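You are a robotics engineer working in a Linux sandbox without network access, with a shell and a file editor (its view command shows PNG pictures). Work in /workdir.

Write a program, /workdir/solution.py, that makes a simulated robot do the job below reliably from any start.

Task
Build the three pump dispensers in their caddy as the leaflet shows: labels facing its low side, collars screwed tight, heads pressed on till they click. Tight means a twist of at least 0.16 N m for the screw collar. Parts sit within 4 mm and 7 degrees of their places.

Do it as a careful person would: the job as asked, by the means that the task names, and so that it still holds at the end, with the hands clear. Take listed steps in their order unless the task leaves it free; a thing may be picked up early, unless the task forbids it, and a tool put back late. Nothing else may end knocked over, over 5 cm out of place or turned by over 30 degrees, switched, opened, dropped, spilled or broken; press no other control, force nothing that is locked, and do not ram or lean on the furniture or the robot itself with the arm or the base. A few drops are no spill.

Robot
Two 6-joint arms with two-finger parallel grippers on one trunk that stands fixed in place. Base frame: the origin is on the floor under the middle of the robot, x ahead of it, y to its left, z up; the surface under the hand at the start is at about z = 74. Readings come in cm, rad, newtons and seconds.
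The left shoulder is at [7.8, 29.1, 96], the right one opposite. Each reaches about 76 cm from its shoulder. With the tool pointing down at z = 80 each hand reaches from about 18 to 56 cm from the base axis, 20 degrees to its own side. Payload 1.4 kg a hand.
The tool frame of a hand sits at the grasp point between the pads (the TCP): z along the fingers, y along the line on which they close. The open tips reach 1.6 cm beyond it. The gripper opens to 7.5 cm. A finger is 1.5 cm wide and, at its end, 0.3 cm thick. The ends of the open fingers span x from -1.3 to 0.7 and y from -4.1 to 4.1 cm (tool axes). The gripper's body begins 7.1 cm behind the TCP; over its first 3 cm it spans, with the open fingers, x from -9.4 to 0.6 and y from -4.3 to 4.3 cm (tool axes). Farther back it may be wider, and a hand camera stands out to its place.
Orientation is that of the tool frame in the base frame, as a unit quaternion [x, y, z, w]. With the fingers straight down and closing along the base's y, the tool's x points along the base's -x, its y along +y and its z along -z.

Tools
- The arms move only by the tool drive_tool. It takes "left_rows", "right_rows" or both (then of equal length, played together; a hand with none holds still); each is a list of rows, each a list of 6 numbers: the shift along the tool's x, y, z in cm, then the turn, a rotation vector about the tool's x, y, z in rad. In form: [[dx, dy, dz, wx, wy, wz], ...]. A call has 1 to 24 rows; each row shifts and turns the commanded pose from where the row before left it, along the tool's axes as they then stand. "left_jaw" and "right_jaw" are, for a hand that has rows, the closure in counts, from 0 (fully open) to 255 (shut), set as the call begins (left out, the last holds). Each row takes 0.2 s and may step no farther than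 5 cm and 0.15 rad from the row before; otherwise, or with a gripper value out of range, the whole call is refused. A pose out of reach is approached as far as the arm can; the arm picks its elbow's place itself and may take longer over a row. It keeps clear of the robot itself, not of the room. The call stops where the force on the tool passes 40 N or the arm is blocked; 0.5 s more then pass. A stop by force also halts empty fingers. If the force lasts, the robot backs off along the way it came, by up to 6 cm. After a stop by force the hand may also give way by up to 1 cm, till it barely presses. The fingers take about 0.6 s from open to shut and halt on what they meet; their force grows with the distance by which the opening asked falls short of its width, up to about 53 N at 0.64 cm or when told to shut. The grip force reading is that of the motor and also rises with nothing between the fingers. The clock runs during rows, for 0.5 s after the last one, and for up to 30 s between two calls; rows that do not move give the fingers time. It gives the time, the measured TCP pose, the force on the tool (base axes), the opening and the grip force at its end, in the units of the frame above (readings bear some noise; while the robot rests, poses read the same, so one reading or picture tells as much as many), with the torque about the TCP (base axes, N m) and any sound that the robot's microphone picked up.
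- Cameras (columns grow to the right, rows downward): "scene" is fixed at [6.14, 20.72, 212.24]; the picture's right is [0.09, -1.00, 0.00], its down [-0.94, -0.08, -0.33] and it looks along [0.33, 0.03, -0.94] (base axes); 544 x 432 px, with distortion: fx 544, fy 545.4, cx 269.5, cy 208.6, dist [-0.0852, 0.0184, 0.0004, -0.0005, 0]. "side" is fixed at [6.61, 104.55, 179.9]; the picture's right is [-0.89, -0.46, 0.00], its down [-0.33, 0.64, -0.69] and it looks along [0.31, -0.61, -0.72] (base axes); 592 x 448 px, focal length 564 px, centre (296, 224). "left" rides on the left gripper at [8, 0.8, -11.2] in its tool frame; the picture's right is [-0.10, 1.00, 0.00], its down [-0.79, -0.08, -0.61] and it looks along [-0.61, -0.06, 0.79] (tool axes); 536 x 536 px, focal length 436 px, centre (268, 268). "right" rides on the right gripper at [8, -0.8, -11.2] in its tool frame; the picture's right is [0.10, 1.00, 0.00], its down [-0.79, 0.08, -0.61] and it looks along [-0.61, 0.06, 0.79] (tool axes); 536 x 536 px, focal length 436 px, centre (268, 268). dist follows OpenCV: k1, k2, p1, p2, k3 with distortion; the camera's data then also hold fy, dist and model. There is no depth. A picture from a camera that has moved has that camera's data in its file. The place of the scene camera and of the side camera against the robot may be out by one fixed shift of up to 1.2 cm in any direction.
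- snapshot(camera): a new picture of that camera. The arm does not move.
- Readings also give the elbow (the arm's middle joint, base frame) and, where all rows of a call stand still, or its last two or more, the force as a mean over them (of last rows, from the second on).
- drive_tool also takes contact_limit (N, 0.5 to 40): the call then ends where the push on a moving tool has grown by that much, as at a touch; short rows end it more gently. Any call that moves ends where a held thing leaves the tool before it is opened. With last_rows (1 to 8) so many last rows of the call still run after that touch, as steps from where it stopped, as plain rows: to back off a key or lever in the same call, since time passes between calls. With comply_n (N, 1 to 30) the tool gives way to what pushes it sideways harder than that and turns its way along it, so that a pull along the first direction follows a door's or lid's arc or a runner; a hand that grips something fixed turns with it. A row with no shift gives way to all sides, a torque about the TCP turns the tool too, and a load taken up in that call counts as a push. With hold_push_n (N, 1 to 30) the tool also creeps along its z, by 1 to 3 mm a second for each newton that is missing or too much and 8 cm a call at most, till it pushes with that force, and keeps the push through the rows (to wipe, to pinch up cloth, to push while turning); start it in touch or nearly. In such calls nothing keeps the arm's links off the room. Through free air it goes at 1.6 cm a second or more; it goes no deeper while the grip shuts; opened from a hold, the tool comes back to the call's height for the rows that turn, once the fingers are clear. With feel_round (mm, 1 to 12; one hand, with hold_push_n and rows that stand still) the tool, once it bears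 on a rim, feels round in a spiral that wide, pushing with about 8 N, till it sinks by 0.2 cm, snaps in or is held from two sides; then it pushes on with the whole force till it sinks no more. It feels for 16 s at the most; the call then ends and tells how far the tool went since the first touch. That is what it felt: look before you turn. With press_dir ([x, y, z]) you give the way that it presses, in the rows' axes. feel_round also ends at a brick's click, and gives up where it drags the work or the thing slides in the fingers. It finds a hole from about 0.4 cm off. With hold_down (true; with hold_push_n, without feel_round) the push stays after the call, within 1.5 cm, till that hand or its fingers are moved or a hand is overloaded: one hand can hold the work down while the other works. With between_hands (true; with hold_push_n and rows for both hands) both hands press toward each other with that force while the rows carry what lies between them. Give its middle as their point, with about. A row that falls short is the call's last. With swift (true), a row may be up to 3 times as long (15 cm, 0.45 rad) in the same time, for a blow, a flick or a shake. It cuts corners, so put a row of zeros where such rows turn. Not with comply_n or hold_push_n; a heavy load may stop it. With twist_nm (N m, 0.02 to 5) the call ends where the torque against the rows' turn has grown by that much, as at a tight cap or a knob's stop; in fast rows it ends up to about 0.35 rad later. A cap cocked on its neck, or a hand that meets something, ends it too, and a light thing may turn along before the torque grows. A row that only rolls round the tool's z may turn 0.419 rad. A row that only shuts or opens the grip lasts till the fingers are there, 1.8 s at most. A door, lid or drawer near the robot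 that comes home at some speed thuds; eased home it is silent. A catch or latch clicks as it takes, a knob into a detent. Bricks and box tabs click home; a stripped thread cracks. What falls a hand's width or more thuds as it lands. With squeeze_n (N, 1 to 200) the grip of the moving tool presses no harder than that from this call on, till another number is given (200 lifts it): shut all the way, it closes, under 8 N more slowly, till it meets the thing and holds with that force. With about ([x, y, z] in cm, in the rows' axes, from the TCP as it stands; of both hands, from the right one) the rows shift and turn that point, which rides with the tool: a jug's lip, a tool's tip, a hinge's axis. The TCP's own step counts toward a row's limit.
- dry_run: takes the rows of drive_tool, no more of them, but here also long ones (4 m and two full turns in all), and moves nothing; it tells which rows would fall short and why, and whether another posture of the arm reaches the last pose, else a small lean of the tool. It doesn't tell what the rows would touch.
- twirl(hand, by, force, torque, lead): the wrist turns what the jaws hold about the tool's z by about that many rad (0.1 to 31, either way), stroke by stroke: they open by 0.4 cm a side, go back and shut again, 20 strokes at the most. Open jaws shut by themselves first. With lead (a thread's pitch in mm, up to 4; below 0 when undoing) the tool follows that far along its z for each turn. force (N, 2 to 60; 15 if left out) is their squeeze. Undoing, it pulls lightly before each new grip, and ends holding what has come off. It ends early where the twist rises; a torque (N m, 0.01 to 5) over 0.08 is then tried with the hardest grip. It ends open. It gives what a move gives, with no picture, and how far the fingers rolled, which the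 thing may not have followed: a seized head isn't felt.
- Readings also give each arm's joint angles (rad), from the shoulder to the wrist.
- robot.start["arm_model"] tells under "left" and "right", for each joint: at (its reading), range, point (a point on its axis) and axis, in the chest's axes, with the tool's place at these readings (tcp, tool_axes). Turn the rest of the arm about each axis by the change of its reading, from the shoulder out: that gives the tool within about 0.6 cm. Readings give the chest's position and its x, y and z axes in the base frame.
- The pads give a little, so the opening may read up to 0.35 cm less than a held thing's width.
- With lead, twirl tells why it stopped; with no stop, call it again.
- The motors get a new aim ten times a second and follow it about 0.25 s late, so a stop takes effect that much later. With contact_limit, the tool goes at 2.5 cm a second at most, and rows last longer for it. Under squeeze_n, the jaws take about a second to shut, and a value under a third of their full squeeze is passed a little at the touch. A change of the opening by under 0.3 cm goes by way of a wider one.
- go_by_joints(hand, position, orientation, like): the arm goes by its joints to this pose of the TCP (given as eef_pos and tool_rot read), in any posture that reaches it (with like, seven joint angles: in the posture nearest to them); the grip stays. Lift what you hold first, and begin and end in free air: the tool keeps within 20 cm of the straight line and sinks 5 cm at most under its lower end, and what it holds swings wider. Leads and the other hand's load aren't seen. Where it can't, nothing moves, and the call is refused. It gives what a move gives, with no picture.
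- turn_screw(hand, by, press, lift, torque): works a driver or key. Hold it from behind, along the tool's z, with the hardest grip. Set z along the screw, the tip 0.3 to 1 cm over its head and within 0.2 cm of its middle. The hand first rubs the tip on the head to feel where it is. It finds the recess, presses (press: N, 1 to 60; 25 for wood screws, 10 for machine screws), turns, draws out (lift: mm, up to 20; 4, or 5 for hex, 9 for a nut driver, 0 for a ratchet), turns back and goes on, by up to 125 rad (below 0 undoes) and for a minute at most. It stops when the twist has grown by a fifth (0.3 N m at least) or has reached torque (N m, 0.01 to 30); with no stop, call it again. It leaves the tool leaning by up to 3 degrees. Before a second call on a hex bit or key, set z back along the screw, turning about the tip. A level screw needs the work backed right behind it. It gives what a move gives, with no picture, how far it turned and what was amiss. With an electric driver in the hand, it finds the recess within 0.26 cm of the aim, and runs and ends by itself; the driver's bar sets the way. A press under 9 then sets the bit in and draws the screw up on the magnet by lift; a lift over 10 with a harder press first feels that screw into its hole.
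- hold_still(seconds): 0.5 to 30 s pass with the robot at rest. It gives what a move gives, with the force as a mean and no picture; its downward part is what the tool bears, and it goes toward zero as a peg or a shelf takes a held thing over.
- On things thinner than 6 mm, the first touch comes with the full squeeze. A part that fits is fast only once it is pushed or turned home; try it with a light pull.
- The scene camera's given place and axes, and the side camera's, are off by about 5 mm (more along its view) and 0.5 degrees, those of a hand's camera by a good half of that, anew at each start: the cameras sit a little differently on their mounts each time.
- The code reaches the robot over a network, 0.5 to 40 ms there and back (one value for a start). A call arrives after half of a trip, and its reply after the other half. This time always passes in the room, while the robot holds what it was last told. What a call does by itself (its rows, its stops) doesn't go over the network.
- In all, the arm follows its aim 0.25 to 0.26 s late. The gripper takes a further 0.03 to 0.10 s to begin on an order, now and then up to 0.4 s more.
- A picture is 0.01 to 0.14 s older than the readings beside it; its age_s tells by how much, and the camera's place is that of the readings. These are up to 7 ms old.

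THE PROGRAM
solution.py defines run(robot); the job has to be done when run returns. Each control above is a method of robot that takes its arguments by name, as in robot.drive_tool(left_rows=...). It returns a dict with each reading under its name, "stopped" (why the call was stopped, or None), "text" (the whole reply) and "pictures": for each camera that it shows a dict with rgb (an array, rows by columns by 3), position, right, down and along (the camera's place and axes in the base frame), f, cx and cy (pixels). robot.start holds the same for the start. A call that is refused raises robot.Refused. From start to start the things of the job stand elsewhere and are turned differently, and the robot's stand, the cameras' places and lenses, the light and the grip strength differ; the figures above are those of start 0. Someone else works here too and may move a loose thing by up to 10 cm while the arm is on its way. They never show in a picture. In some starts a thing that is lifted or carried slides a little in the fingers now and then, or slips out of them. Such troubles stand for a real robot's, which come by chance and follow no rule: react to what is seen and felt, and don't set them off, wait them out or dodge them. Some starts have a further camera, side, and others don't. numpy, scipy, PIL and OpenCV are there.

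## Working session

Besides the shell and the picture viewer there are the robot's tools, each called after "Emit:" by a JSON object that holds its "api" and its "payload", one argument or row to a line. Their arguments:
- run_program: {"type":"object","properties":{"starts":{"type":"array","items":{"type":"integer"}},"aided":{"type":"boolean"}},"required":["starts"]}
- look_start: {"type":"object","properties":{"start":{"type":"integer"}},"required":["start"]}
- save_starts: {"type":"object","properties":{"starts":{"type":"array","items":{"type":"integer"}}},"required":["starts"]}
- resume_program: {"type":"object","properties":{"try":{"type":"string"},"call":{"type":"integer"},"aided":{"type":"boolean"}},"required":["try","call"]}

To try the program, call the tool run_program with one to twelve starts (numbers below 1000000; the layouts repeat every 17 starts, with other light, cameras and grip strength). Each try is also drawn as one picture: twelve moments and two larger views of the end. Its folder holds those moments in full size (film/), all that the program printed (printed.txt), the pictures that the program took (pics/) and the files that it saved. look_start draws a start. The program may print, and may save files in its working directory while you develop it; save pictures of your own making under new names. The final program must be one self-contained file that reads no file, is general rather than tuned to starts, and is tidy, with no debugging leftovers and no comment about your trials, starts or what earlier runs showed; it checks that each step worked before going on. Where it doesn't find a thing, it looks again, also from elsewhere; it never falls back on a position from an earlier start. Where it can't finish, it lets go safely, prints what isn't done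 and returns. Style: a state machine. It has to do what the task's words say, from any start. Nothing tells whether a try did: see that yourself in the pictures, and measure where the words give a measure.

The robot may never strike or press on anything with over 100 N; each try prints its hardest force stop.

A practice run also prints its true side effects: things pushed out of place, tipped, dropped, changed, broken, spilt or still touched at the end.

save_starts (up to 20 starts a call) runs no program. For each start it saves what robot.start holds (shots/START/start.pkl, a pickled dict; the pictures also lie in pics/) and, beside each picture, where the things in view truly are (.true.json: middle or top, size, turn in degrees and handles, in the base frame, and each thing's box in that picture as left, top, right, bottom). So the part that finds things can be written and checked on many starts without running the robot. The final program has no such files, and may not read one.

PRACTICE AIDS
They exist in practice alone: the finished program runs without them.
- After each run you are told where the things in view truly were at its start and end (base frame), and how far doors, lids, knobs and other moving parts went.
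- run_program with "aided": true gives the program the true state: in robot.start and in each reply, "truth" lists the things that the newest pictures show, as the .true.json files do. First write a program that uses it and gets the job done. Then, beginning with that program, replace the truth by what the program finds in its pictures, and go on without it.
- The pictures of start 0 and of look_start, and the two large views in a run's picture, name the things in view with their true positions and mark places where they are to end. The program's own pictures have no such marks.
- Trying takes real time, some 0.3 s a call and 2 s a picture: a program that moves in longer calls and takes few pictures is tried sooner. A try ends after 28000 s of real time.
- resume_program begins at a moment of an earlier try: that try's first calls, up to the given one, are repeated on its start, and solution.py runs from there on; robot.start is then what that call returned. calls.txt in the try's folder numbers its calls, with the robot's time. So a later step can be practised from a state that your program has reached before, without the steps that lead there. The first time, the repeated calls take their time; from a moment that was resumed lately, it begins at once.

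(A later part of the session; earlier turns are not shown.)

```bash
cd /workdir; cat src/p1*.py src/p2*.py src/p3*.py
```

```text
"""Builds three pump dispensers in their caddy.

One filter keeps the poses of the parts, the cameras and the errors of both arms, and every
picture refines it by fitting the known outlines of the parts. A state machine fetches the parts
in the leaflet's order, lines each one up by sight, seats it by feel and checks the result.

Lengths are in cm, angles in rad, forces in N and torques in N m.
"""
import itertools
import math
from typing import NamedTuple

import cv2
import numpy as np
from scipy.spatial import ConvexHull
from scipy.spatial.transform import Rotation

# ---------------------------------------------------------------------------------- geometry

TABLE = 74.0
EYE = np.eye(3)
UP = EYE[2]
norm = np.linalg.norm


class Setback(Exception):
    """A step did not work as planned."""


def ramp(x, zero, one):
    return np.clip((x - zero) / (one - zero), 0, 1)


def wrap(angle, period=2 * math.pi):
    return (angle + period / 2) % period - period / 2


def cross_matrix(v):
    return np.array([[0, -v[2], v[1]], [v[2], 0, -v[0]], [-v[1], v[0], 0]])


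def rotation(vector):
    return cv2.Rodrigues(np.array(vector, float))[0]


def rotvec(R):
    return Rotation.from_matrix(R).as_rotvec()


def turn(axis, angle):
    """Rotation about the x, y or z axis (0, 1, 2), for one angle or an array of them."""
    c, s = np.cos(angle), np.sin(angle)
    i, j = (axis + 1) % 3, (axis + 2) % 3
    R = np.zeros(np.shape(angle) + (3, 3))
    R[..., axis, axis] = 1
    R[..., i, i], R[..., i, j], R[..., j, i], R[..., j, j] = c, -s, s, c
    return R


def pose(R=EYE, p=(0, 0, 0)):
    """Homogeneous matrix, or an array of them."""
    T = np.zeros(max(R.shape[:-2], np.shape(p)[:-1], key=len) + (4, 4))
    T[..., :3, :3], T[..., :3, 3], T[..., 3, 3] = R, p, 1
    return T


def shift(p):
    return pose(EYE, p)


def standing(p, yaw=0.):
    return pose(turn(2, yaw), p)


def inverse(T):
    R = np.swapaxes(T[..., :3, :3], -1, -2)
    return pose(R, -(R @ T[..., :3, 3:])[..., 0])


def apply(T, points):
    return np.asarray(points) @ T[:3, :3].T + T[:3, 3]


def yaw_of(T):
    return math.atan2(T[1, 0] - T[0, 1], T[0, 0] + T[1, 1])


def lean_of(T):
    return math.acos(min(1., T[2, 2]))


def blend(A, B, share):
    """The pose that lies a share of the straight way from A to B."""
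    R = A[:3, :3] @ rotation(share * rotvec(A[:3, :3].T @ B[:3, :3]))
    return pose(R, A[:3, 3] + share * (B[:3, 3] - A[:3, 3]))


def gap(A, B):
    """Distance and angle between two poses."""
    cosine = (np.sum(A[:3, :3] * B[:3, :3]) - 1) / 2
    return norm(A[:3, 3] - B[:3, 3]), math.acos(max(-1., min(1., cosine)))


def tool_axes(heading, tilt, roll=0.):
    """Fingers that lean by tilt from straight down toward heading, rolled about themselves."""
    return turn(2, heading) @ turn(1, math.pi - tilt) @ turn(2, roll)


def grid(*axes):
    return [a.ravel() for a in np.meshgrid(*axes, indexing='ij')]


# -------------------------------------------------------------------------------- kinematics

SIDES = {'left': -1, 'right': 1}
SHOULDER, UPPER_ARM, FOREARM, ELBOW_OFFSET, WRIST = 2., 26.4, 24.5, 6., 7.4
HAND = np.array([4.4, 0, 16.65])
PAD, FINGERTIP = np.array([0, 0, .9]), np.array([.15, 0, 1.44])
LOWEST = np.array([-2.583, -1.535, .035, -1.535, .035, -2.059])
HIGHEST = np.array([3.019, 2.059, 3.054, 1.535, 3.106, 2.059])
STIFFNESS = np.array([80., 80, 80, 10, 10, 10])
FRICTION = np.array([6, 17, 16, 15, 12, 10]) * 1e-3


def base_of(sign):
    return np.array([6., -30 * sign, 96])


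def links(sign, q):
    """Axes and origins of the six links, and the TCP, for joint angles of shape (..., 6)."""
    q = np.moveaxis(q, -1, 0)
    R = [turn(2, sign * q[0])]
    R += [R[0] @ turn(1, pitch) for pitch in np.cumsum(q[1:4], axis=0)]
    R.append(R[3] @ turn(0, sign * (q[4] - math.pi / 2)))
    R.append(R[4] @ turn(2, sign * q[5]))
    steps = ((SHOULDER, 0, 0), (0, 0, UPPER_ARM), (-ELBOW_OFFSET, 0, FOREARM), (0, 0, WRIST),
             (0, 0, 0), HAND)
    p = [base_of(sign) + 0 * R[0][..., 0]]
    for axes, step in zip(R, steps):
        p.append(p[-1] + axes @ np.array(step, float))
    return R, p


def forward(sign, q):
    R, p = links(sign, q)
    return pose(R[5], p[6])


def backward(sign, T):
    """Joint angles for tool poses of shape (..., 4, 4); NaN where the arm is too short."""
    x, y, z = np.moveaxis(T[..., :3, 3] - T[..., :3, :3] @ HAND - base_of(sign), -1, 0)
    heading = np.arctan2(y, x)
    R = turn(2, -heading) @ T[..., :3, :3]
    pitch = np.arctan2(R[..., 0, 2], R[..., 2, 2]) % (2 * math.pi)
    R = turn(1, -pitch) @ R
    swing = np.arctan2(-R[..., 1, 2], R[..., 2, 2])
    R = turn(0, -swing) @ R
    out, up = np.hypot(x, y) - SHOULDER - WRIST * np.sin(pitch), z - WRIST * np.cos(pitch)
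    lower = math.hypot(FOREARM, ELBOW_OFFSET)
    cosine = (out ** 2 + up ** 2 - UPPER_ARM ** 2 - lower ** 2) / (2 * UPPER_ARM * lower)
    bend = np.arccos(np.where(abs(cosine) <= 1, cosine, np.nan))
    lift = np.arctan2(out, up) - np.arctan2(lower * np.sin(bend), UPPER_ARM + lower * cosine)
    elbow = bend + math.atan2(ELBOW_OFFSET, FOREARM)
    return np.stack([sign * heading, lift, elbow, pitch - lift - elbow, sign * swing + math.pi / 2,
                     sign * np.arctan2(R[..., 1, 0], R[..., 0, 0])], -1)


def joint_axes(sign, R):
    return np.array([sign * UP, R[1][:, 1], R[2][:, 1], R[3][:, 1], sign * R[4][:, 0],
                     sign * R[5][:, 2]])


def weight_torques(sign, q):
    """Torque of the arm's own weight about each joint."""
    R, p = links(sign, q)
    middles = np.array([p[0], (p[1] + p[2]) / 2, (p[2] + p[3]) / 2, (p[3] + p[4]) / 2,
                        p[4] + 2 * R[5][:, 2], p[4] + R[5] @ [.5, 0, 7.5]])
    weights = np.array([0, 1.3, 1., .45, .4, .6]) * .0981
    levers = np.array([weights[j:] @ (middles[j:] - p[j]) for j in range(6)])
    return np.sum(np.cross(UP, levers) * joint_axes(sign, R), 1)


# ------------------------------------------------------------------------------------ shapes

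def ring(z, half, corner=None):
    """A circle, or a square with round corners, at height z."""
    a = (np.arange(40) + .5) * math.pi / 20
    corner = half if corner is None else corner
    around = np.c_[np.cos(a), np.sin(a)]
    return np.c_[(half - corner) * np.sign(around) + corner * around, np.full(40, float(z))]


def loft(*rings):
    return np.vstack([ring(*r) for r in rings])


def box(x0, x1, y0, y1, z0, z1):
    return np.array(list(itertools.product((x0, x1), (y0, y1), (z0, z1))), float)


def prism(half, profile):
    """A profile in y and z, drawn out along x."""
    return np.array([(x, y, z) for x in (-half, half) for y, z in profile], float)


class Piece:
    """A convex solid."""

    def __init__(self, points):
        self.points = points
        self.planes = np.unique(np.round(ConvexHull(points).equations, 5), axis=0)
        self.middle = (points.min(0) + points.max(0)) / 2
        self.half = np.ptp(points, axis=0) / 2
        self.radius = norm(points - self.middle, axis=1).max()
        spare = norm(self.half[:2]) - norm((points - self.middle)[:, :2], axis=1).max()
        self.corner = min(spare / (math.sqrt(2) - 1), *self.half[:2])

    def hit(self, origin, rays, grow=0.):
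        """Multiple of each ray at which it enters the solid, or infinity."""
        entry = np.full(len(rays), np.inf)
        to = self.middle - origin
        miss = to @ to - (rays @ to) ** 2 / np.einsum('ij,ij->i', rays, rays)
        near = np.flatnonzero(miss < (self.radius + grow) ** 2)
        if len(near):
            rate = rays[near] @ self.planes[:, :3].T + 1e-12
            cut = (grow - self.planes[:, :3] @ origin - self.planes[:, 3]) / rate
            first = np.where(rate < 0, cut, -np.inf).max(1)
            last = np.where(rate > 0, cut, np.inf).min(1)
            entry[near] = np.where((first < last) & (last > 0), first, np.inf)
        return entry

    def distance(self, points):
        """Distance of points from the solid's bounding box, with its upright edges rounded."""
        d = abs(points - self.middle) - self.half
        x, y, z = d[:, 0] + self.corner, d[:, 1] + self.corner, d[:, 2]
        side = np.hypot(np.maximum(x, 0), np.maximum(y, 0)) + np.minimum(np.maximum(x, y), 0)
        side -= self.corner
        return np.hypot(np.maximum(side, 0), np.maximum(z, 0)) + np.minimum(np.maximum(side, z), 0)


class Shape:
    """Convex pieces of one colour. The outline repeats after a turn by period (0: it is round).

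    falls holds the ways in which it may lie on the table: (turn about its axis, lean) in degrees.
    """

    def __init__(self, colour, solids, period=0., falls=(), blocks=None):
        self.colour, self.period = colour, period
        self.pieces = [Piece(s) for s in solids]
        self.blocks = self.pieces if blocks is None else [Piece(b) for b in blocks]
        self.points = np.vstack(solids)
        self.middle = (self.points.min(0) + self.points.max(0)) / 2
        self.radius = norm(self.points - self.middle, axis=1).max()
        self.area = sum(ConvexHull(solid).area for solid in solids) / 4
        self.bottom, self.height = self.points[:, 2].min(), self.points[:, 2].max()
        self.falls = [turn(1, math.radians(lean)) @ turn(2, math.radians(spin))
                      for spin, lean in falls]

    def resting(self, spot, yaw=0., fall=EYE):
        """Its pose on the table with its middle over a spot."""
        R = turn(2, yaw) @ fall
        return pose(R, (*(spot[:2] - (R @ self.middle)[:2]), TABLE - (self.points @ R[2]).min()))


def finger_shape(side):
    sections = ((1.44, .55, 1.46, -.22, .01, .26), (1.34, .56, 1.42, -.56, .01, .3),
                (-1.28, .57, .02, -1.85, .01, .755), (-5.62, .6, -4.22, -5.64, .27, 2.54),
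                (-7., .6, -7., -9., .27, 2.8))
    rings = [np.array([(x0, inner, z0), (x0, outer, z0), (x1, inner, z1), (x1, inner + .25, z1)])
             * (1, side, 1) for z0, x0, z1, x1, inner, outer in sections]
    return Shape('dark', [np.vstack(rings[:3]), np.vstack(rings[2:4]), np.vstack(rings[3:])])


COLOURS = ('green', 'brown', 'blue')
POCKETS = (-8., 0., 8.)
RACK_HOLES = (-6., 0., 6.)
CADDY_FLOOR, BOTTLE_TOP, RACK_TOP, PUMP_TIP = 1.2, 12.2, 12., -11.2
BOTTLE = [loft((0, 2.4, 1.), (.15, 2.55, 1.15), (9.2, 2.55, 1.15), (9.55, 2.39, 1.1), (10.4, 1.1)),
          loft((10.3, 1.21), (12.08, 1.24), (12.16, 1.17))]
SHAPES = {
    **{colour: Shape(colour, BOTTLE, math.pi / 2, [(0, 90)]) for colour in COLOURS},
    'seal': Shape('orange', [loft((0, .91), (.8, .91)), loft((.8, 1.22), (1.2, 1.22), (1.26, 1.15))],
                  falls=[(0, 69), (0, 180)]),
    'pump': Shape('white', [loft((PUMP_TIP, .2), (PUMP_TIP + .08, .255), (-4.1, .255)),
                            loft((-4.2, .26), (-3, .6), (0, .6)), loft((0, 1.2), (.2, 1.2)),
                            loft((.1, .755), (1.87, .755), (1.98, .66)),
                            loft((1.9, .35), (3.9, .35), (3.97, .3))], falls=[(0, 85)]),
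    'collar': Shape('dark', [loft((0, 1.59), (2.07, 1.59), (2.2, 1.46))], falls=[(0, 90)]),
    'head': Shape('dark', [loft((0, 1.08), (.95, 1.08)),
                           loft((.9, 1.08), (1.73, 1.245), (2., 1.245), (2.1, 1.17)),
                           box(-.35, .35, -3.7, -1, 1.4, 1.92),
                           prism(.35, ((-3.6, 1.4), (-3.7, 1.92), (-4.34, 1.4), (-4.1, 1.3)))],
                  2 * math.pi, [(0, 180), (11, 84), (169, 84)]),
    'caddy': Shape('wood', [box(-11.7, 11.7, -3.53, 2.9, 0, 3.92),
                            prism(11.7, ((2.7, 0), (3.53, 0), (3.53, 6.15), (2.95, 6.15),
                                         (2.7, 5.85)))], 2 * math.pi),
    'rack': Shape('rack', [box(-10, 10, -1.98, 1.98, 10.75, 11.97),
                           box(-10, -8.8, -1.98, 1.98, 0, 10.85), box(8.8, 10, -1.98, 1.98, 0, 10.85),
                           box(-10, 10, -3.42, 3.42, 0, .38)], math.pi),
    'leaflet': Shape('paper', [prism(21.2, ((0, 0), (15.3, 26), (15.6, 26), (.4, 0)))], 2 * math.pi,
                     blocks=[box(-22, 22, 2.5 * k - .5, 20, 0, 4.33 * (k + 1)) for k in range(6)]),
}
FINGERS = {side: finger_shape(side) for side in (1, -1)}
PALM = Shape('dark', [box(-9.4, .6, -4.8, 4.8, -10, -6.7), loft((-21, 3), (-9, 3)) - (4.4, 0, 0)])
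LENS = Shape('dark', [box(6.9, 11.2, -2.5, 2.5, -14, -10), box(-2, 8, -1.3, 1.3, -14, -10.5)])
TRUNK = Shape('dark', [box(-7.5, 16.7, -42.5, 42.5, 81, 89.5), loft((89, 4.5), (160, 4.5))])


# ------------------------------------------------------------------------------------ vision

# Blur makes things look smaller by about this many pixels all round.
BLEED = .4


class View:
    """A camera's lens at a pose whose axes are the picture's right, down and along."""

    def __init__(self, picture, T):
        self.R, self.p = T[:3, :3], T[:3, 3]
        self.focal = np.array([picture['f'], picture.get('fy', picture['f'])])
        self.centre = np.array([picture['cx'], picture['cy']]) - .5
        self.distortion = picture.get('dist')
        self.size = np.array(picture['rgb'].shape[1::-1])

    def distort(self, xy):
        if self.distortion is None:
            return xy
        k1, k2, p1, p2, k3 = self.distortion
        x, y = xy[..., 0], xy[..., 1]
        r = np.minimum(x * x + y * y, 1.)
        gain = 1 + r * (k1 + r * (k2 + r * k3))
        return np.stack([x * gain + 2 * p1 * x * y + p2 * (r + 2 * x * x),
                         y * gain + p1 * (r + 2 * y * y) + 2 * p2 * x * y], -1)

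    def project(self, points):
        q = (points - self.p) @ self.R
        return self.distort(q[..., :2] / np.maximum(q[..., 2:], .05)) * self.focal + self.centre

    def depth(self, points):
        return (points - self.p) @ self.R[:, 2]

    def scale(self, point):
        """Pixels for each cm at that point."""
        return self.focal[0] / max(self.depth(point), 2.)

    def inside(self, pixels, border=4):
        return np.all((pixels > border) & (pixels < self.size - 1 - border), -1)

    def on_level(self, pixels, z):
        """Where the rays of these pixels meet the level z; far off if they don't."""
        seen = (np.asarray(pixels, float) - self.centre) / self.focal
        xy = seen
        for _ in range(4):
            xy = xy + seen - self.distort(xy)
        rays = xy @ self.R[:, :2].T + self.R[:, 2]
        reach = (z - self.p[2]) / (rays[..., 2:] + 1e-9)
        return self.p + rays * np.where(reach > 0, reach, 1e3)

    def slopes(self, points, normals):
        """How fast the pixels of points move along their normals with a twist of the points."""
        moved = self.project(points + .01 * EYE[:, None]) - self.project(points)
        pull = np.einsum('kij,ij->ik', moved, normals) / .01
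        return np.c_[pull, np.cross(points, pull)]


def outline(shape, T, view, spacing=2.5):
    """Points on a shape's outline, in its own frame, and their outward normals in the picture."""
    points, normals = [np.zeros((0, 3))], [np.zeros((0, 2))]
    eye = apply(inverse(T), view.p)
    for piece in shape.pieces:
        corners = apply(T, piece.points)
        if view.depth(corners).min() < .5:
            continue
        pixels = view.project(corners)
        start = cv2.convexHull(pixels.astype(np.float32), returnPoints=False).ravel()
        end = np.roll(start, -1)
        edges = pixels[end] - pixels[start]
        lengths = norm(edges, axis=1) + 1e-9
        way = np.r_[0, np.cumsum(lengths)]
        count = int(np.clip(way[-1] / spacing, 8, 240))
        at = (np.arange(count) + .5) * way[-1] / count
        k = np.searchsorted(way, at) - 1
        share = ((at - way[k]) / lengths[k])[:, None]
        found = piece.points[start[k]] * (1 - share) + piece.points[end[k]] * share
        free = np.ones(count, bool)
        for other in shape.pieces:
            if other is not piece:
                free &= np.isinf(other.hit(eye, found - eye, .02))
        points.append(found[free])
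        normals.append((edges[k, ::-1] * (1, -1) / lengths[k, None])[free])
    return np.vstack(points), np.vstack(normals)


def sample(image, pixels):
    pixels = np.asarray(pixels, np.float32)
    flat = pixels.reshape(-1, pixels.shape[-2], 2)
    values = cv2.remap(image, flat, None, cv2.INTER_LINEAR, borderMode=cv2.BORDER_REPLICATE)
    return values.reshape(pixels.shape[:-1] + image.shape[2:])


def commonest_colour(pixels):
    """The colour that most of the brighter pixels share."""
    logs = np.log(pixels + 1.)
    logs = logs[logs.mean(1) > np.percentile(logs.mean(1), 80) - .6]
    hues = np.diff(logs, axis=1)
    trials = hues[::max(1, len(hues) // 80)]
    close = norm(trials[:, None] - hues, axis=2) < .03
    return np.exp(np.median(logs[close[close.sum(1).argmax()]], axis=0)) - 1


class Photo:
    """A picture, balanced so that the table is grey, and its maps of the parts' colours.

    White things take on the shade of what is round them, and so do the bottles' glossy flanks
    when seen from close by: any edge may be theirs.
    """

    def __init__(self, rgb, table_colour, close):
        self.glossy = ('white', *COLOURS) if close else ('white',)
        self.image = rgb.astype(np.float32) / np.float32(table_colour)
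        r, g, b = cv2.split(cv2.GaussianBlur(self.image, (0, 0), .6))
        total = r + g + b + .1
        self.light, self.red, self.yellow = (r + g + b) / 3, (r - g) / total, (g - b) / total
        self.maps = {}

    def map(self, colour):
        if colour not in self.maps:
            self.maps[colour] = self.likeness(colour).astype(np.float32)
        return self.maps[colour]

    def likeness(self, colour):
        light, red, yellow = self.light, self.red, self.yellow
        if colour == 'orange':
            return ramp(red, .07, .17) * ramp(red - 1.15 * yellow, -.01, .03)
        if colour == 'brown':
            return ramp(red, .03, .09) * ramp(red - 1.15 * yellow, -.03, .01) * ramp(light, .8, .55)
        if colour == 'wood':
            return (ramp(yellow, .02, .055) * ramp(yellow - 1.05 * red, -.01, .01)
                    * ramp(red, 0, .02))
        if colour == 'rack':
            return ramp(red, .04, .09) * ramp(red - .7 * yellow, -.01, .015)
        if colour == 'green':
            return ramp(red, -.04, -.1) * ramp(yellow, -.05, 0)
        if colour == 'blue':
            return ramp(yellow, -.06, -.13) * ramp(red, -.01, -.05)
        if colour == 'dark':
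            return ramp(light, .75, .4) * ramp(np.hypot(red, yellow + .015), .11, .06)
        if colour == 'table':
            return ramp(light, .4, .6) * ramp(np.hypot(red, yellow), .04, .02) * (1 - self.map('paper'))
        if colour == 'paper':
            return ramp(light, .6, .8) * ramp(red + yellow, -.01, -.025)
        return (ramp(light, .4, .6) * ramp(red + yellow, 0, -.03)
                * ramp(np.hypot(red, yellow + .02), .09, .05))

    def grain(self, width):
        """How clearly the picture has edges of one direction, as vectors of twice their angle."""
        if width not in self.maps:
            image = cv2.GaussianBlur(np.sqrt(self.image), (0, 0), .4 + .3 * width)
            x, y = (cv2.Sobel(image, -1, k, 1 - k) * width / 8 for k in (1, 0))
            sums = np.dstack([(x * x - y * y).sum(2), (2 * x * y).sum(2), (x * x + y * y).sum(2)])
            sums = cv2.GaussianBlur(sums, (0, 0), .8 * width)
            self.maps[width] = sums[..., :2] / (sums[..., 2:] + 2e-4)
        return self.maps[width]

    def borders(self, pixels, normals, width):
        """How well the picture's edges, of whatever colours, run across the normals."""
        x, y = np.moveaxis(normals, -1, 0)
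        grain = sample(self.grain(width), pixels)
        return grain[..., 0] * (x * x - y * y) + grain[..., 1] * 2 * x * y

    def edges(self, colour, pixels, normals, reach):
        """Offset along each normal to where the colour ends, and how clear that edge is."""
        steps = np.arange(-int(2 * reach) - 8, int(2 * reach) + 9) / 2
        lines = pixels[:, None] + steps[:, None] * normals[:, None]
        aside = normals[:, None, ::-1] * (-.6, .6)
        colours = (sample(self.image, lines + aside) + sample(self.image, lines - aside)) / 2
        sums = np.cumsum(sample(self.map(colour), lines), 1)
        at = np.arange(8, len(steps) - 8)
        drop = (sums[:, at - 2] - sums[:, at - 7] - sums[:, at + 6] + sums[:, at + 1]) / 5
        contrast = norm(colours[:, at + 1] - colours[:, at - 1], axis=2)
        if colour in self.glossy:
            drop = np.maximum(drop, self.borders(lines[:, at], normals[:, None], 1) - .2)
        best = (np.maximum(drop, 0) * contrast * (1 - .4 * (steps[at] / (reach + 1)) ** 2)).argmax(1)
        row = np.arange(len(pixels))
        near = at[best, None] + np.arange(-3, 4)
        change = colours[row, near[:, -1]] - colours[row, near[:, 0]]
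        slope = colours[row[:, None], near + 1] - colours[row[:, None], near - 1]
        mass = np.maximum(np.einsum('ijk,ik->ij', slope, change), 0) ** 2 + 1e-15
        clear = ramp(drop[row, best], .15, .45) * ramp(contrast[row, best], .02, .08)
        return (mass * steps[near]).sum(1) / mass.sum(1) + BLEED, clear

    def search(self, colour, pixels, normals, window, blocked):
        """Shifts of an outline within a window, and how well it borders the colour at each."""
        step = max(1., window / 14)
        shifts = np.c_[tuple(grid(*[np.arange(-int(window / step), int(window / step) + 1)] * 2))]
        every = 1 + len(pixels) // 100
        lines = pixels[::every] + step * shifts[:, None]
        reach = normals[::every] * (.5 + step)
        inner, outer = (sample(self.map(colour), lines + k * reach) for k in (-1, 1))
        fit = inner - outer
        if colour in self.glossy:
            fit = .4 * fit + .7 * self.borders(lines, normals[::every], round(.4 + step / 2))
        usable = 1 - sample(blocked, lines)
        return step * shifts, (fit * usable).sum(1) / np.maximum(usable.sum(1), .7 * usable.shape[1])
```

```bash
cd /workdir; cat src/p4*.py
```

```text
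# ------------------------------------------------------------------------------------ belief

AMBIGUITIES = {'caddy': math.pi, **{colour: math.pi / 2 for colour in COLOURS}}


def spread(level, height, lean, yaw):
    return np.array([level, level, height, lean, lean, yaw])


class Belief:
    """Mean and covariance of all that is uncertain."""

    def __init__(self):
        self.x, self.P = np.zeros(0), np.zeros((0, 0))

    def allot(self, deviations, means=0.):
        cells = slice(len(self.x), len(self.x) + len(deviations))
        self.x, self.P = np.pad(self.x, (0, len(deviations))), np.pad(self.P, (0, len(deviations)))
        self.fade(cells, 0., deviations)
        self.x[cells] = means
        return cells

    def fade(self, cells, kept, deviations):
        """Keeps a share of what is known of these cells and adds new doubt."""
        self.x[cells] *= kept
        self.P[cells] *= kept
        self.P[:, cells] *= kept
        self.P[cells, cells] += np.diag(np.square(deviations))


class Evidence:
    """Errors measured along rows of twists, each group with the Jacobian of its twist.

    The errors of a group may share a bias of the given deviation.
    """

    def __init__(self, groups, bias=0.):
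        self.J = np.vstack([J for J, _, _, _ in groups])
        self.M = np.zeros((len(self.J),) * 2)
        self.b = np.zeros(len(self.J))
        for k, (_, rows, errors, weights) in enumerate(groups):
            at = slice(6 * k, 6 * k + 6)
            shared = bias ** 2 / (1 + bias ** 2 * weights.sum()) * (weights @ rows)
            gain = (rows - shared).T * weights
            self.M[at, at], self.b[at] = gain @ rows, gain @ errors

    def fuse(self, mean, P, around):
        """Kalman update of mean and P by evidence that was gathered at the state around."""
        PJ = P @ self.J.T
        gain = np.linalg.solve(np.eye(len(self.b)) + self.J @ PJ @ self.M, PJ.T).T
        P = P - gain @ self.M @ PJ.T
        return mean + gain @ (self.b + self.M @ self.J @ (around - mean)), (P + P.T) / 2


def twist_rows(axes, origin):
    """Twists about the base's origin of shifts along, and turns about, axes at an origin."""
    rows = np.zeros((6, 6))
    rows[:3, :3], rows[:3, 3:], rows[3:, 3:] = axes, cross_matrix(origin) @ axes, axes
    return rows


class Node:
    """A frame with an uncertain pose on a parent frame, or on the base."""

    def __init__(self, belief, parent=None, T=np.eye(4), deviations=np.zeros(6)):
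        self.belief, self.cells = belief, belief.allot(deviations)
        self.parent, self.anchor = parent, T

    def put(self, parent, T, deviations):
        self.parent, self.anchor = parent, T
        self.belief.fade(self.cells, 0., deviations)

    def loosen(self, deviations):
        self.belief.fade(self.cells, 1., deviations)

    def local(self, x=None):
        error = (self.belief.x if x is None else x)[self.cells]
        return pose(rotation(error[3:]) @ self.anchor[:3, :3], self.anchor[:3, 3] + error[:3])

    def frame(self, x):
        """Pose in the base frame, and the Jacobian of its twist."""
        above, J = self.parent.frame(x) if self.parent else (np.eye(4), np.zeros((6, len(x))))
        T, J = above @ self.local(x), J.copy()
        J[:, self.cells] = twist_rows(above[:3, :3], T[:3, 3])
        return T, J

    def at(self, x):
        return self.parent.at(x) @ self.local(x) if self.parent else self.local(x)

    @property
    def T(self):
        return self.at(self.belief.x)

    @property
    def p(self):
        return self.T[:3, 3]

    def root(self):
        return self.parent.root() if self.parent else self


class Thing(Node):
    """Something that can be seen, hide other things and be in the way.

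    It is confirmed once a hand's camera has seen it, and doubted while it isn't where it should
    be. votes counts the evidence that a bottle's labels or the caddy's low side face as thought.
    """

    def __init__(self, belief, kind, shape=None):
        super().__init__(belief)
        self.kind, self.shape = kind, shape or SHAPES[kind]
        self.located = self.confirmed = self.doubted = self.fitted = False
        self.votes, self.viewpoints, self.failures = 0., [], 0

    @property
    def middle(self):
        return apply(self.T, self.shape.middle)

    @property
    def ambiguous(self):
        return self.kind in AMBIGUITIES and self.votes < 1

    def put(self, parent, T, deviations):
        super().put(parent, T, deviations)
        self.located, self.doubted = True, False

    def unsettle(self, size):
        """Doubts its pose: it may be cocked in its place, or have sunk or swung in the fingers."""
        if not isinstance(self.parent, Tool):
            return self.loosen(size * spread(.1, .2, .07 / self.shape.radius ** .5, .03))
        down, lever = self.parent.T[2, :3] * (1, 0, 1), self.local()[:3, 3] - PAD
        ways = [(*.25 * down, 0, 0, 0), (*.07 * np.cross(EYE[1], down), 0, 0, 0)]
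        ways += [(*np.cross(spin, lever), *spin) for spin in (.025 * EYE[0], .06 * EYE[1])]
        self.belief.P[self.cells, self.cells] += size ** 2 * np.transpose(ways) @ np.array(ways)

    def attach(self, parent, deviations):
        """Changes the parent and leaves the thing where it is."""
        self.put(parent, inverse(parent.T) @ self.T if parent else self.T, deviations)


class Tool:
    """The true pose of a hand: its joints' readings and a learnt model of their errors."""

    MIDDLE = np.array([.5, .3, 1.5, 1.1, 1.57, 0])
    DRIFT = np.array([1.5, 1.5, 1.5, 2., 2., 2.5]) * 1e-3
    # Means and deviations in mrad: offset, gain, bow, sag, backlash and wind-up of each joint.
    MEANS = np.array([[0] * 6, [0] * 6, [0] * 6, [0, .8, 1.1, 8, 20, 0], [0, 0, 0, 1.8, .6, 0],
                      [-2.5, -.7, -.2, -1, -1.8, -1.8]])
    DEVIATIONS = np.array([[12, 12, 12, 40, 40, 50], [7] * 6, [7] * 6, [0, 2, 3, 8, 8, 8],
                           [0, 0, 1, 1.5, 1.5, 1.5], [1] * 6])

    def __init__(self, belief, side):
        self.belief, self.side, self.sign = belief, side, SIDES[side]
        self.cells = belief.allot(self.DEVIATIONS.ravel() * 1e-3, self.MEANS.ravel() * 1e-3)
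        self.drift = belief.allot(self.DRIFT)
        self.base = Node(belief, None, pose(turn(1, -.012), base_of(self.sign)),
                         np.array([.7, .5, .5, .008, .01, .008]))
        self.fingers = {side: Thing(belief, 'finger', FINGERS[side]) for side in FINGERS}
        self.palm, self.lens = Thing(belief, 'palm', PALM), Thing(belief, 'lens', LENS)
        for body in (self.palm, self.lens):
            body.put(self, np.eye(4), np.zeros(6))
        self.q = self.opening = self.terms = self.cache = self.balls = None

    def update(self, q, lag, opening):
        if self.q is not None:
            kept = math.exp(-norm(q - self.q) / .8)
            self.belief.fade(self.drift, kept, self.DRIFT * math.sqrt(1 - kept ** 2))
        self.q, self.opening, self.cache = q, opening, None
        strain = lag - np.clip(lag, -1.3 * FRICTION, 1.3 * FRICTION)
        load = weight_torques(self.sign, q) - STIFFNESS * strain
        self.terms = np.array([np.ones(6), np.sin(q - self.MIDDLE), 1 - np.cos(q - self.MIDDLE),
                               load, np.tanh(load / [1, .1, .1, .05, .03, .01]),
                               np.tanh(lag / .006)])
        self.balls = self.arm_balls(q)
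        for side, finger in self.fingers.items():
            finger.put(self, shift((0, side * opening / 2, 0)), np.array([0, .008, 0, 0, 0, 0]))

    def errors(self, x):
        """The joints' errors at this posture, and what carries the ideal arm onto the true one."""
        offsets = (x[self.cells].reshape(6, 6) * self.terms).sum(0) + x[self.drift]
        return offsets, self.base.local(x) @ shift(-base_of(self.sign))

    def frame(self, x):
        key = x[self.cells.start:self.base.cells.stop].tobytes()
        if self.cache is None or self.cache[0] != key:
            offsets, carry = self.errors(x)
            R, p = links(self.sign, self.q + offsets)
            axes = joint_axes(self.sign, R) @ carry[:3, :3].T
            twists = np.c_[np.cross(apply(carry, p[:6]), axes), axes].T
            J = self.base.frame(x)[1]
            J[:, self.drift] = twists
            J[:, self.cells] = np.hstack([twists * term for term in self.terms])
            self.cache = key, carry @ pose(R[5], p[6]), J
        return self.cache[1:]

    def at(self, x):
        return self.frame(x)[0]

    @property
    def T(self):
        return self.at(self.belief.x)

    def root(self):
        return self

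    def twists(self, point):
        """Shift of a point on the hand, and its turn, for each joint: 6 by 6."""
        J = self.frame(self.belief.x)[1][:, self.drift]
        return np.vstack([J[:3] - cross_matrix(point) @ J[3:], J[3:]])

    def doubt(self):
        """How far the TCP may be from where it is thought to be."""
        T, J = self.frame(self.belief.x)
        J = J[:3] - cross_matrix(T[:3, 3]) @ J[3:]
        return math.sqrt(np.trace(J @ self.belief.P @ J.T) / 3)

    def pose_at(self, q):
        offsets, carry = self.errors(self.belief.x)
        return carry @ forward(self.sign, q + offsets)

    def joints_for(self, T):
        offsets, carry = self.errors(self.belief.x)
        return backward(self.sign, inverse(carry) @ T) - offsets

    def arm_balls(self, q):
        """Centres (..., n, 3) and radii of balls that cover the arm up to the wrist."""
        offsets, carry = self.errors(self.belief.x)
        R, p = links(self.sign, q + offsets)
        knee = p[2] + R[2] @ np.array([-ELBOW_OFFSET, 0, 0])
        balls = [(p[1] + share * (p[2] - p[1]), 4.2) for share in (0, .25, .5, .75)]
        balls += [(p[2], 5.), (knee + 1.5 * R[2][..., 2], 4.8)]
        balls += [(knee + share * (p[3] - knee), 3.4) for share in (.3, .5, .7, .85)]
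        balls += [(p[3], 4.), (p[4] - 6 * R[3][..., 0], 4.2), (p[4] - 4 * R[3][..., 0]
                                                               - 4 * R[3][..., 2], 3.)]
        centres = np.stack([centre for centre, _ in balls], -2)
        return apply(carry, centres), np.array([radius for _, radius in balls])
```

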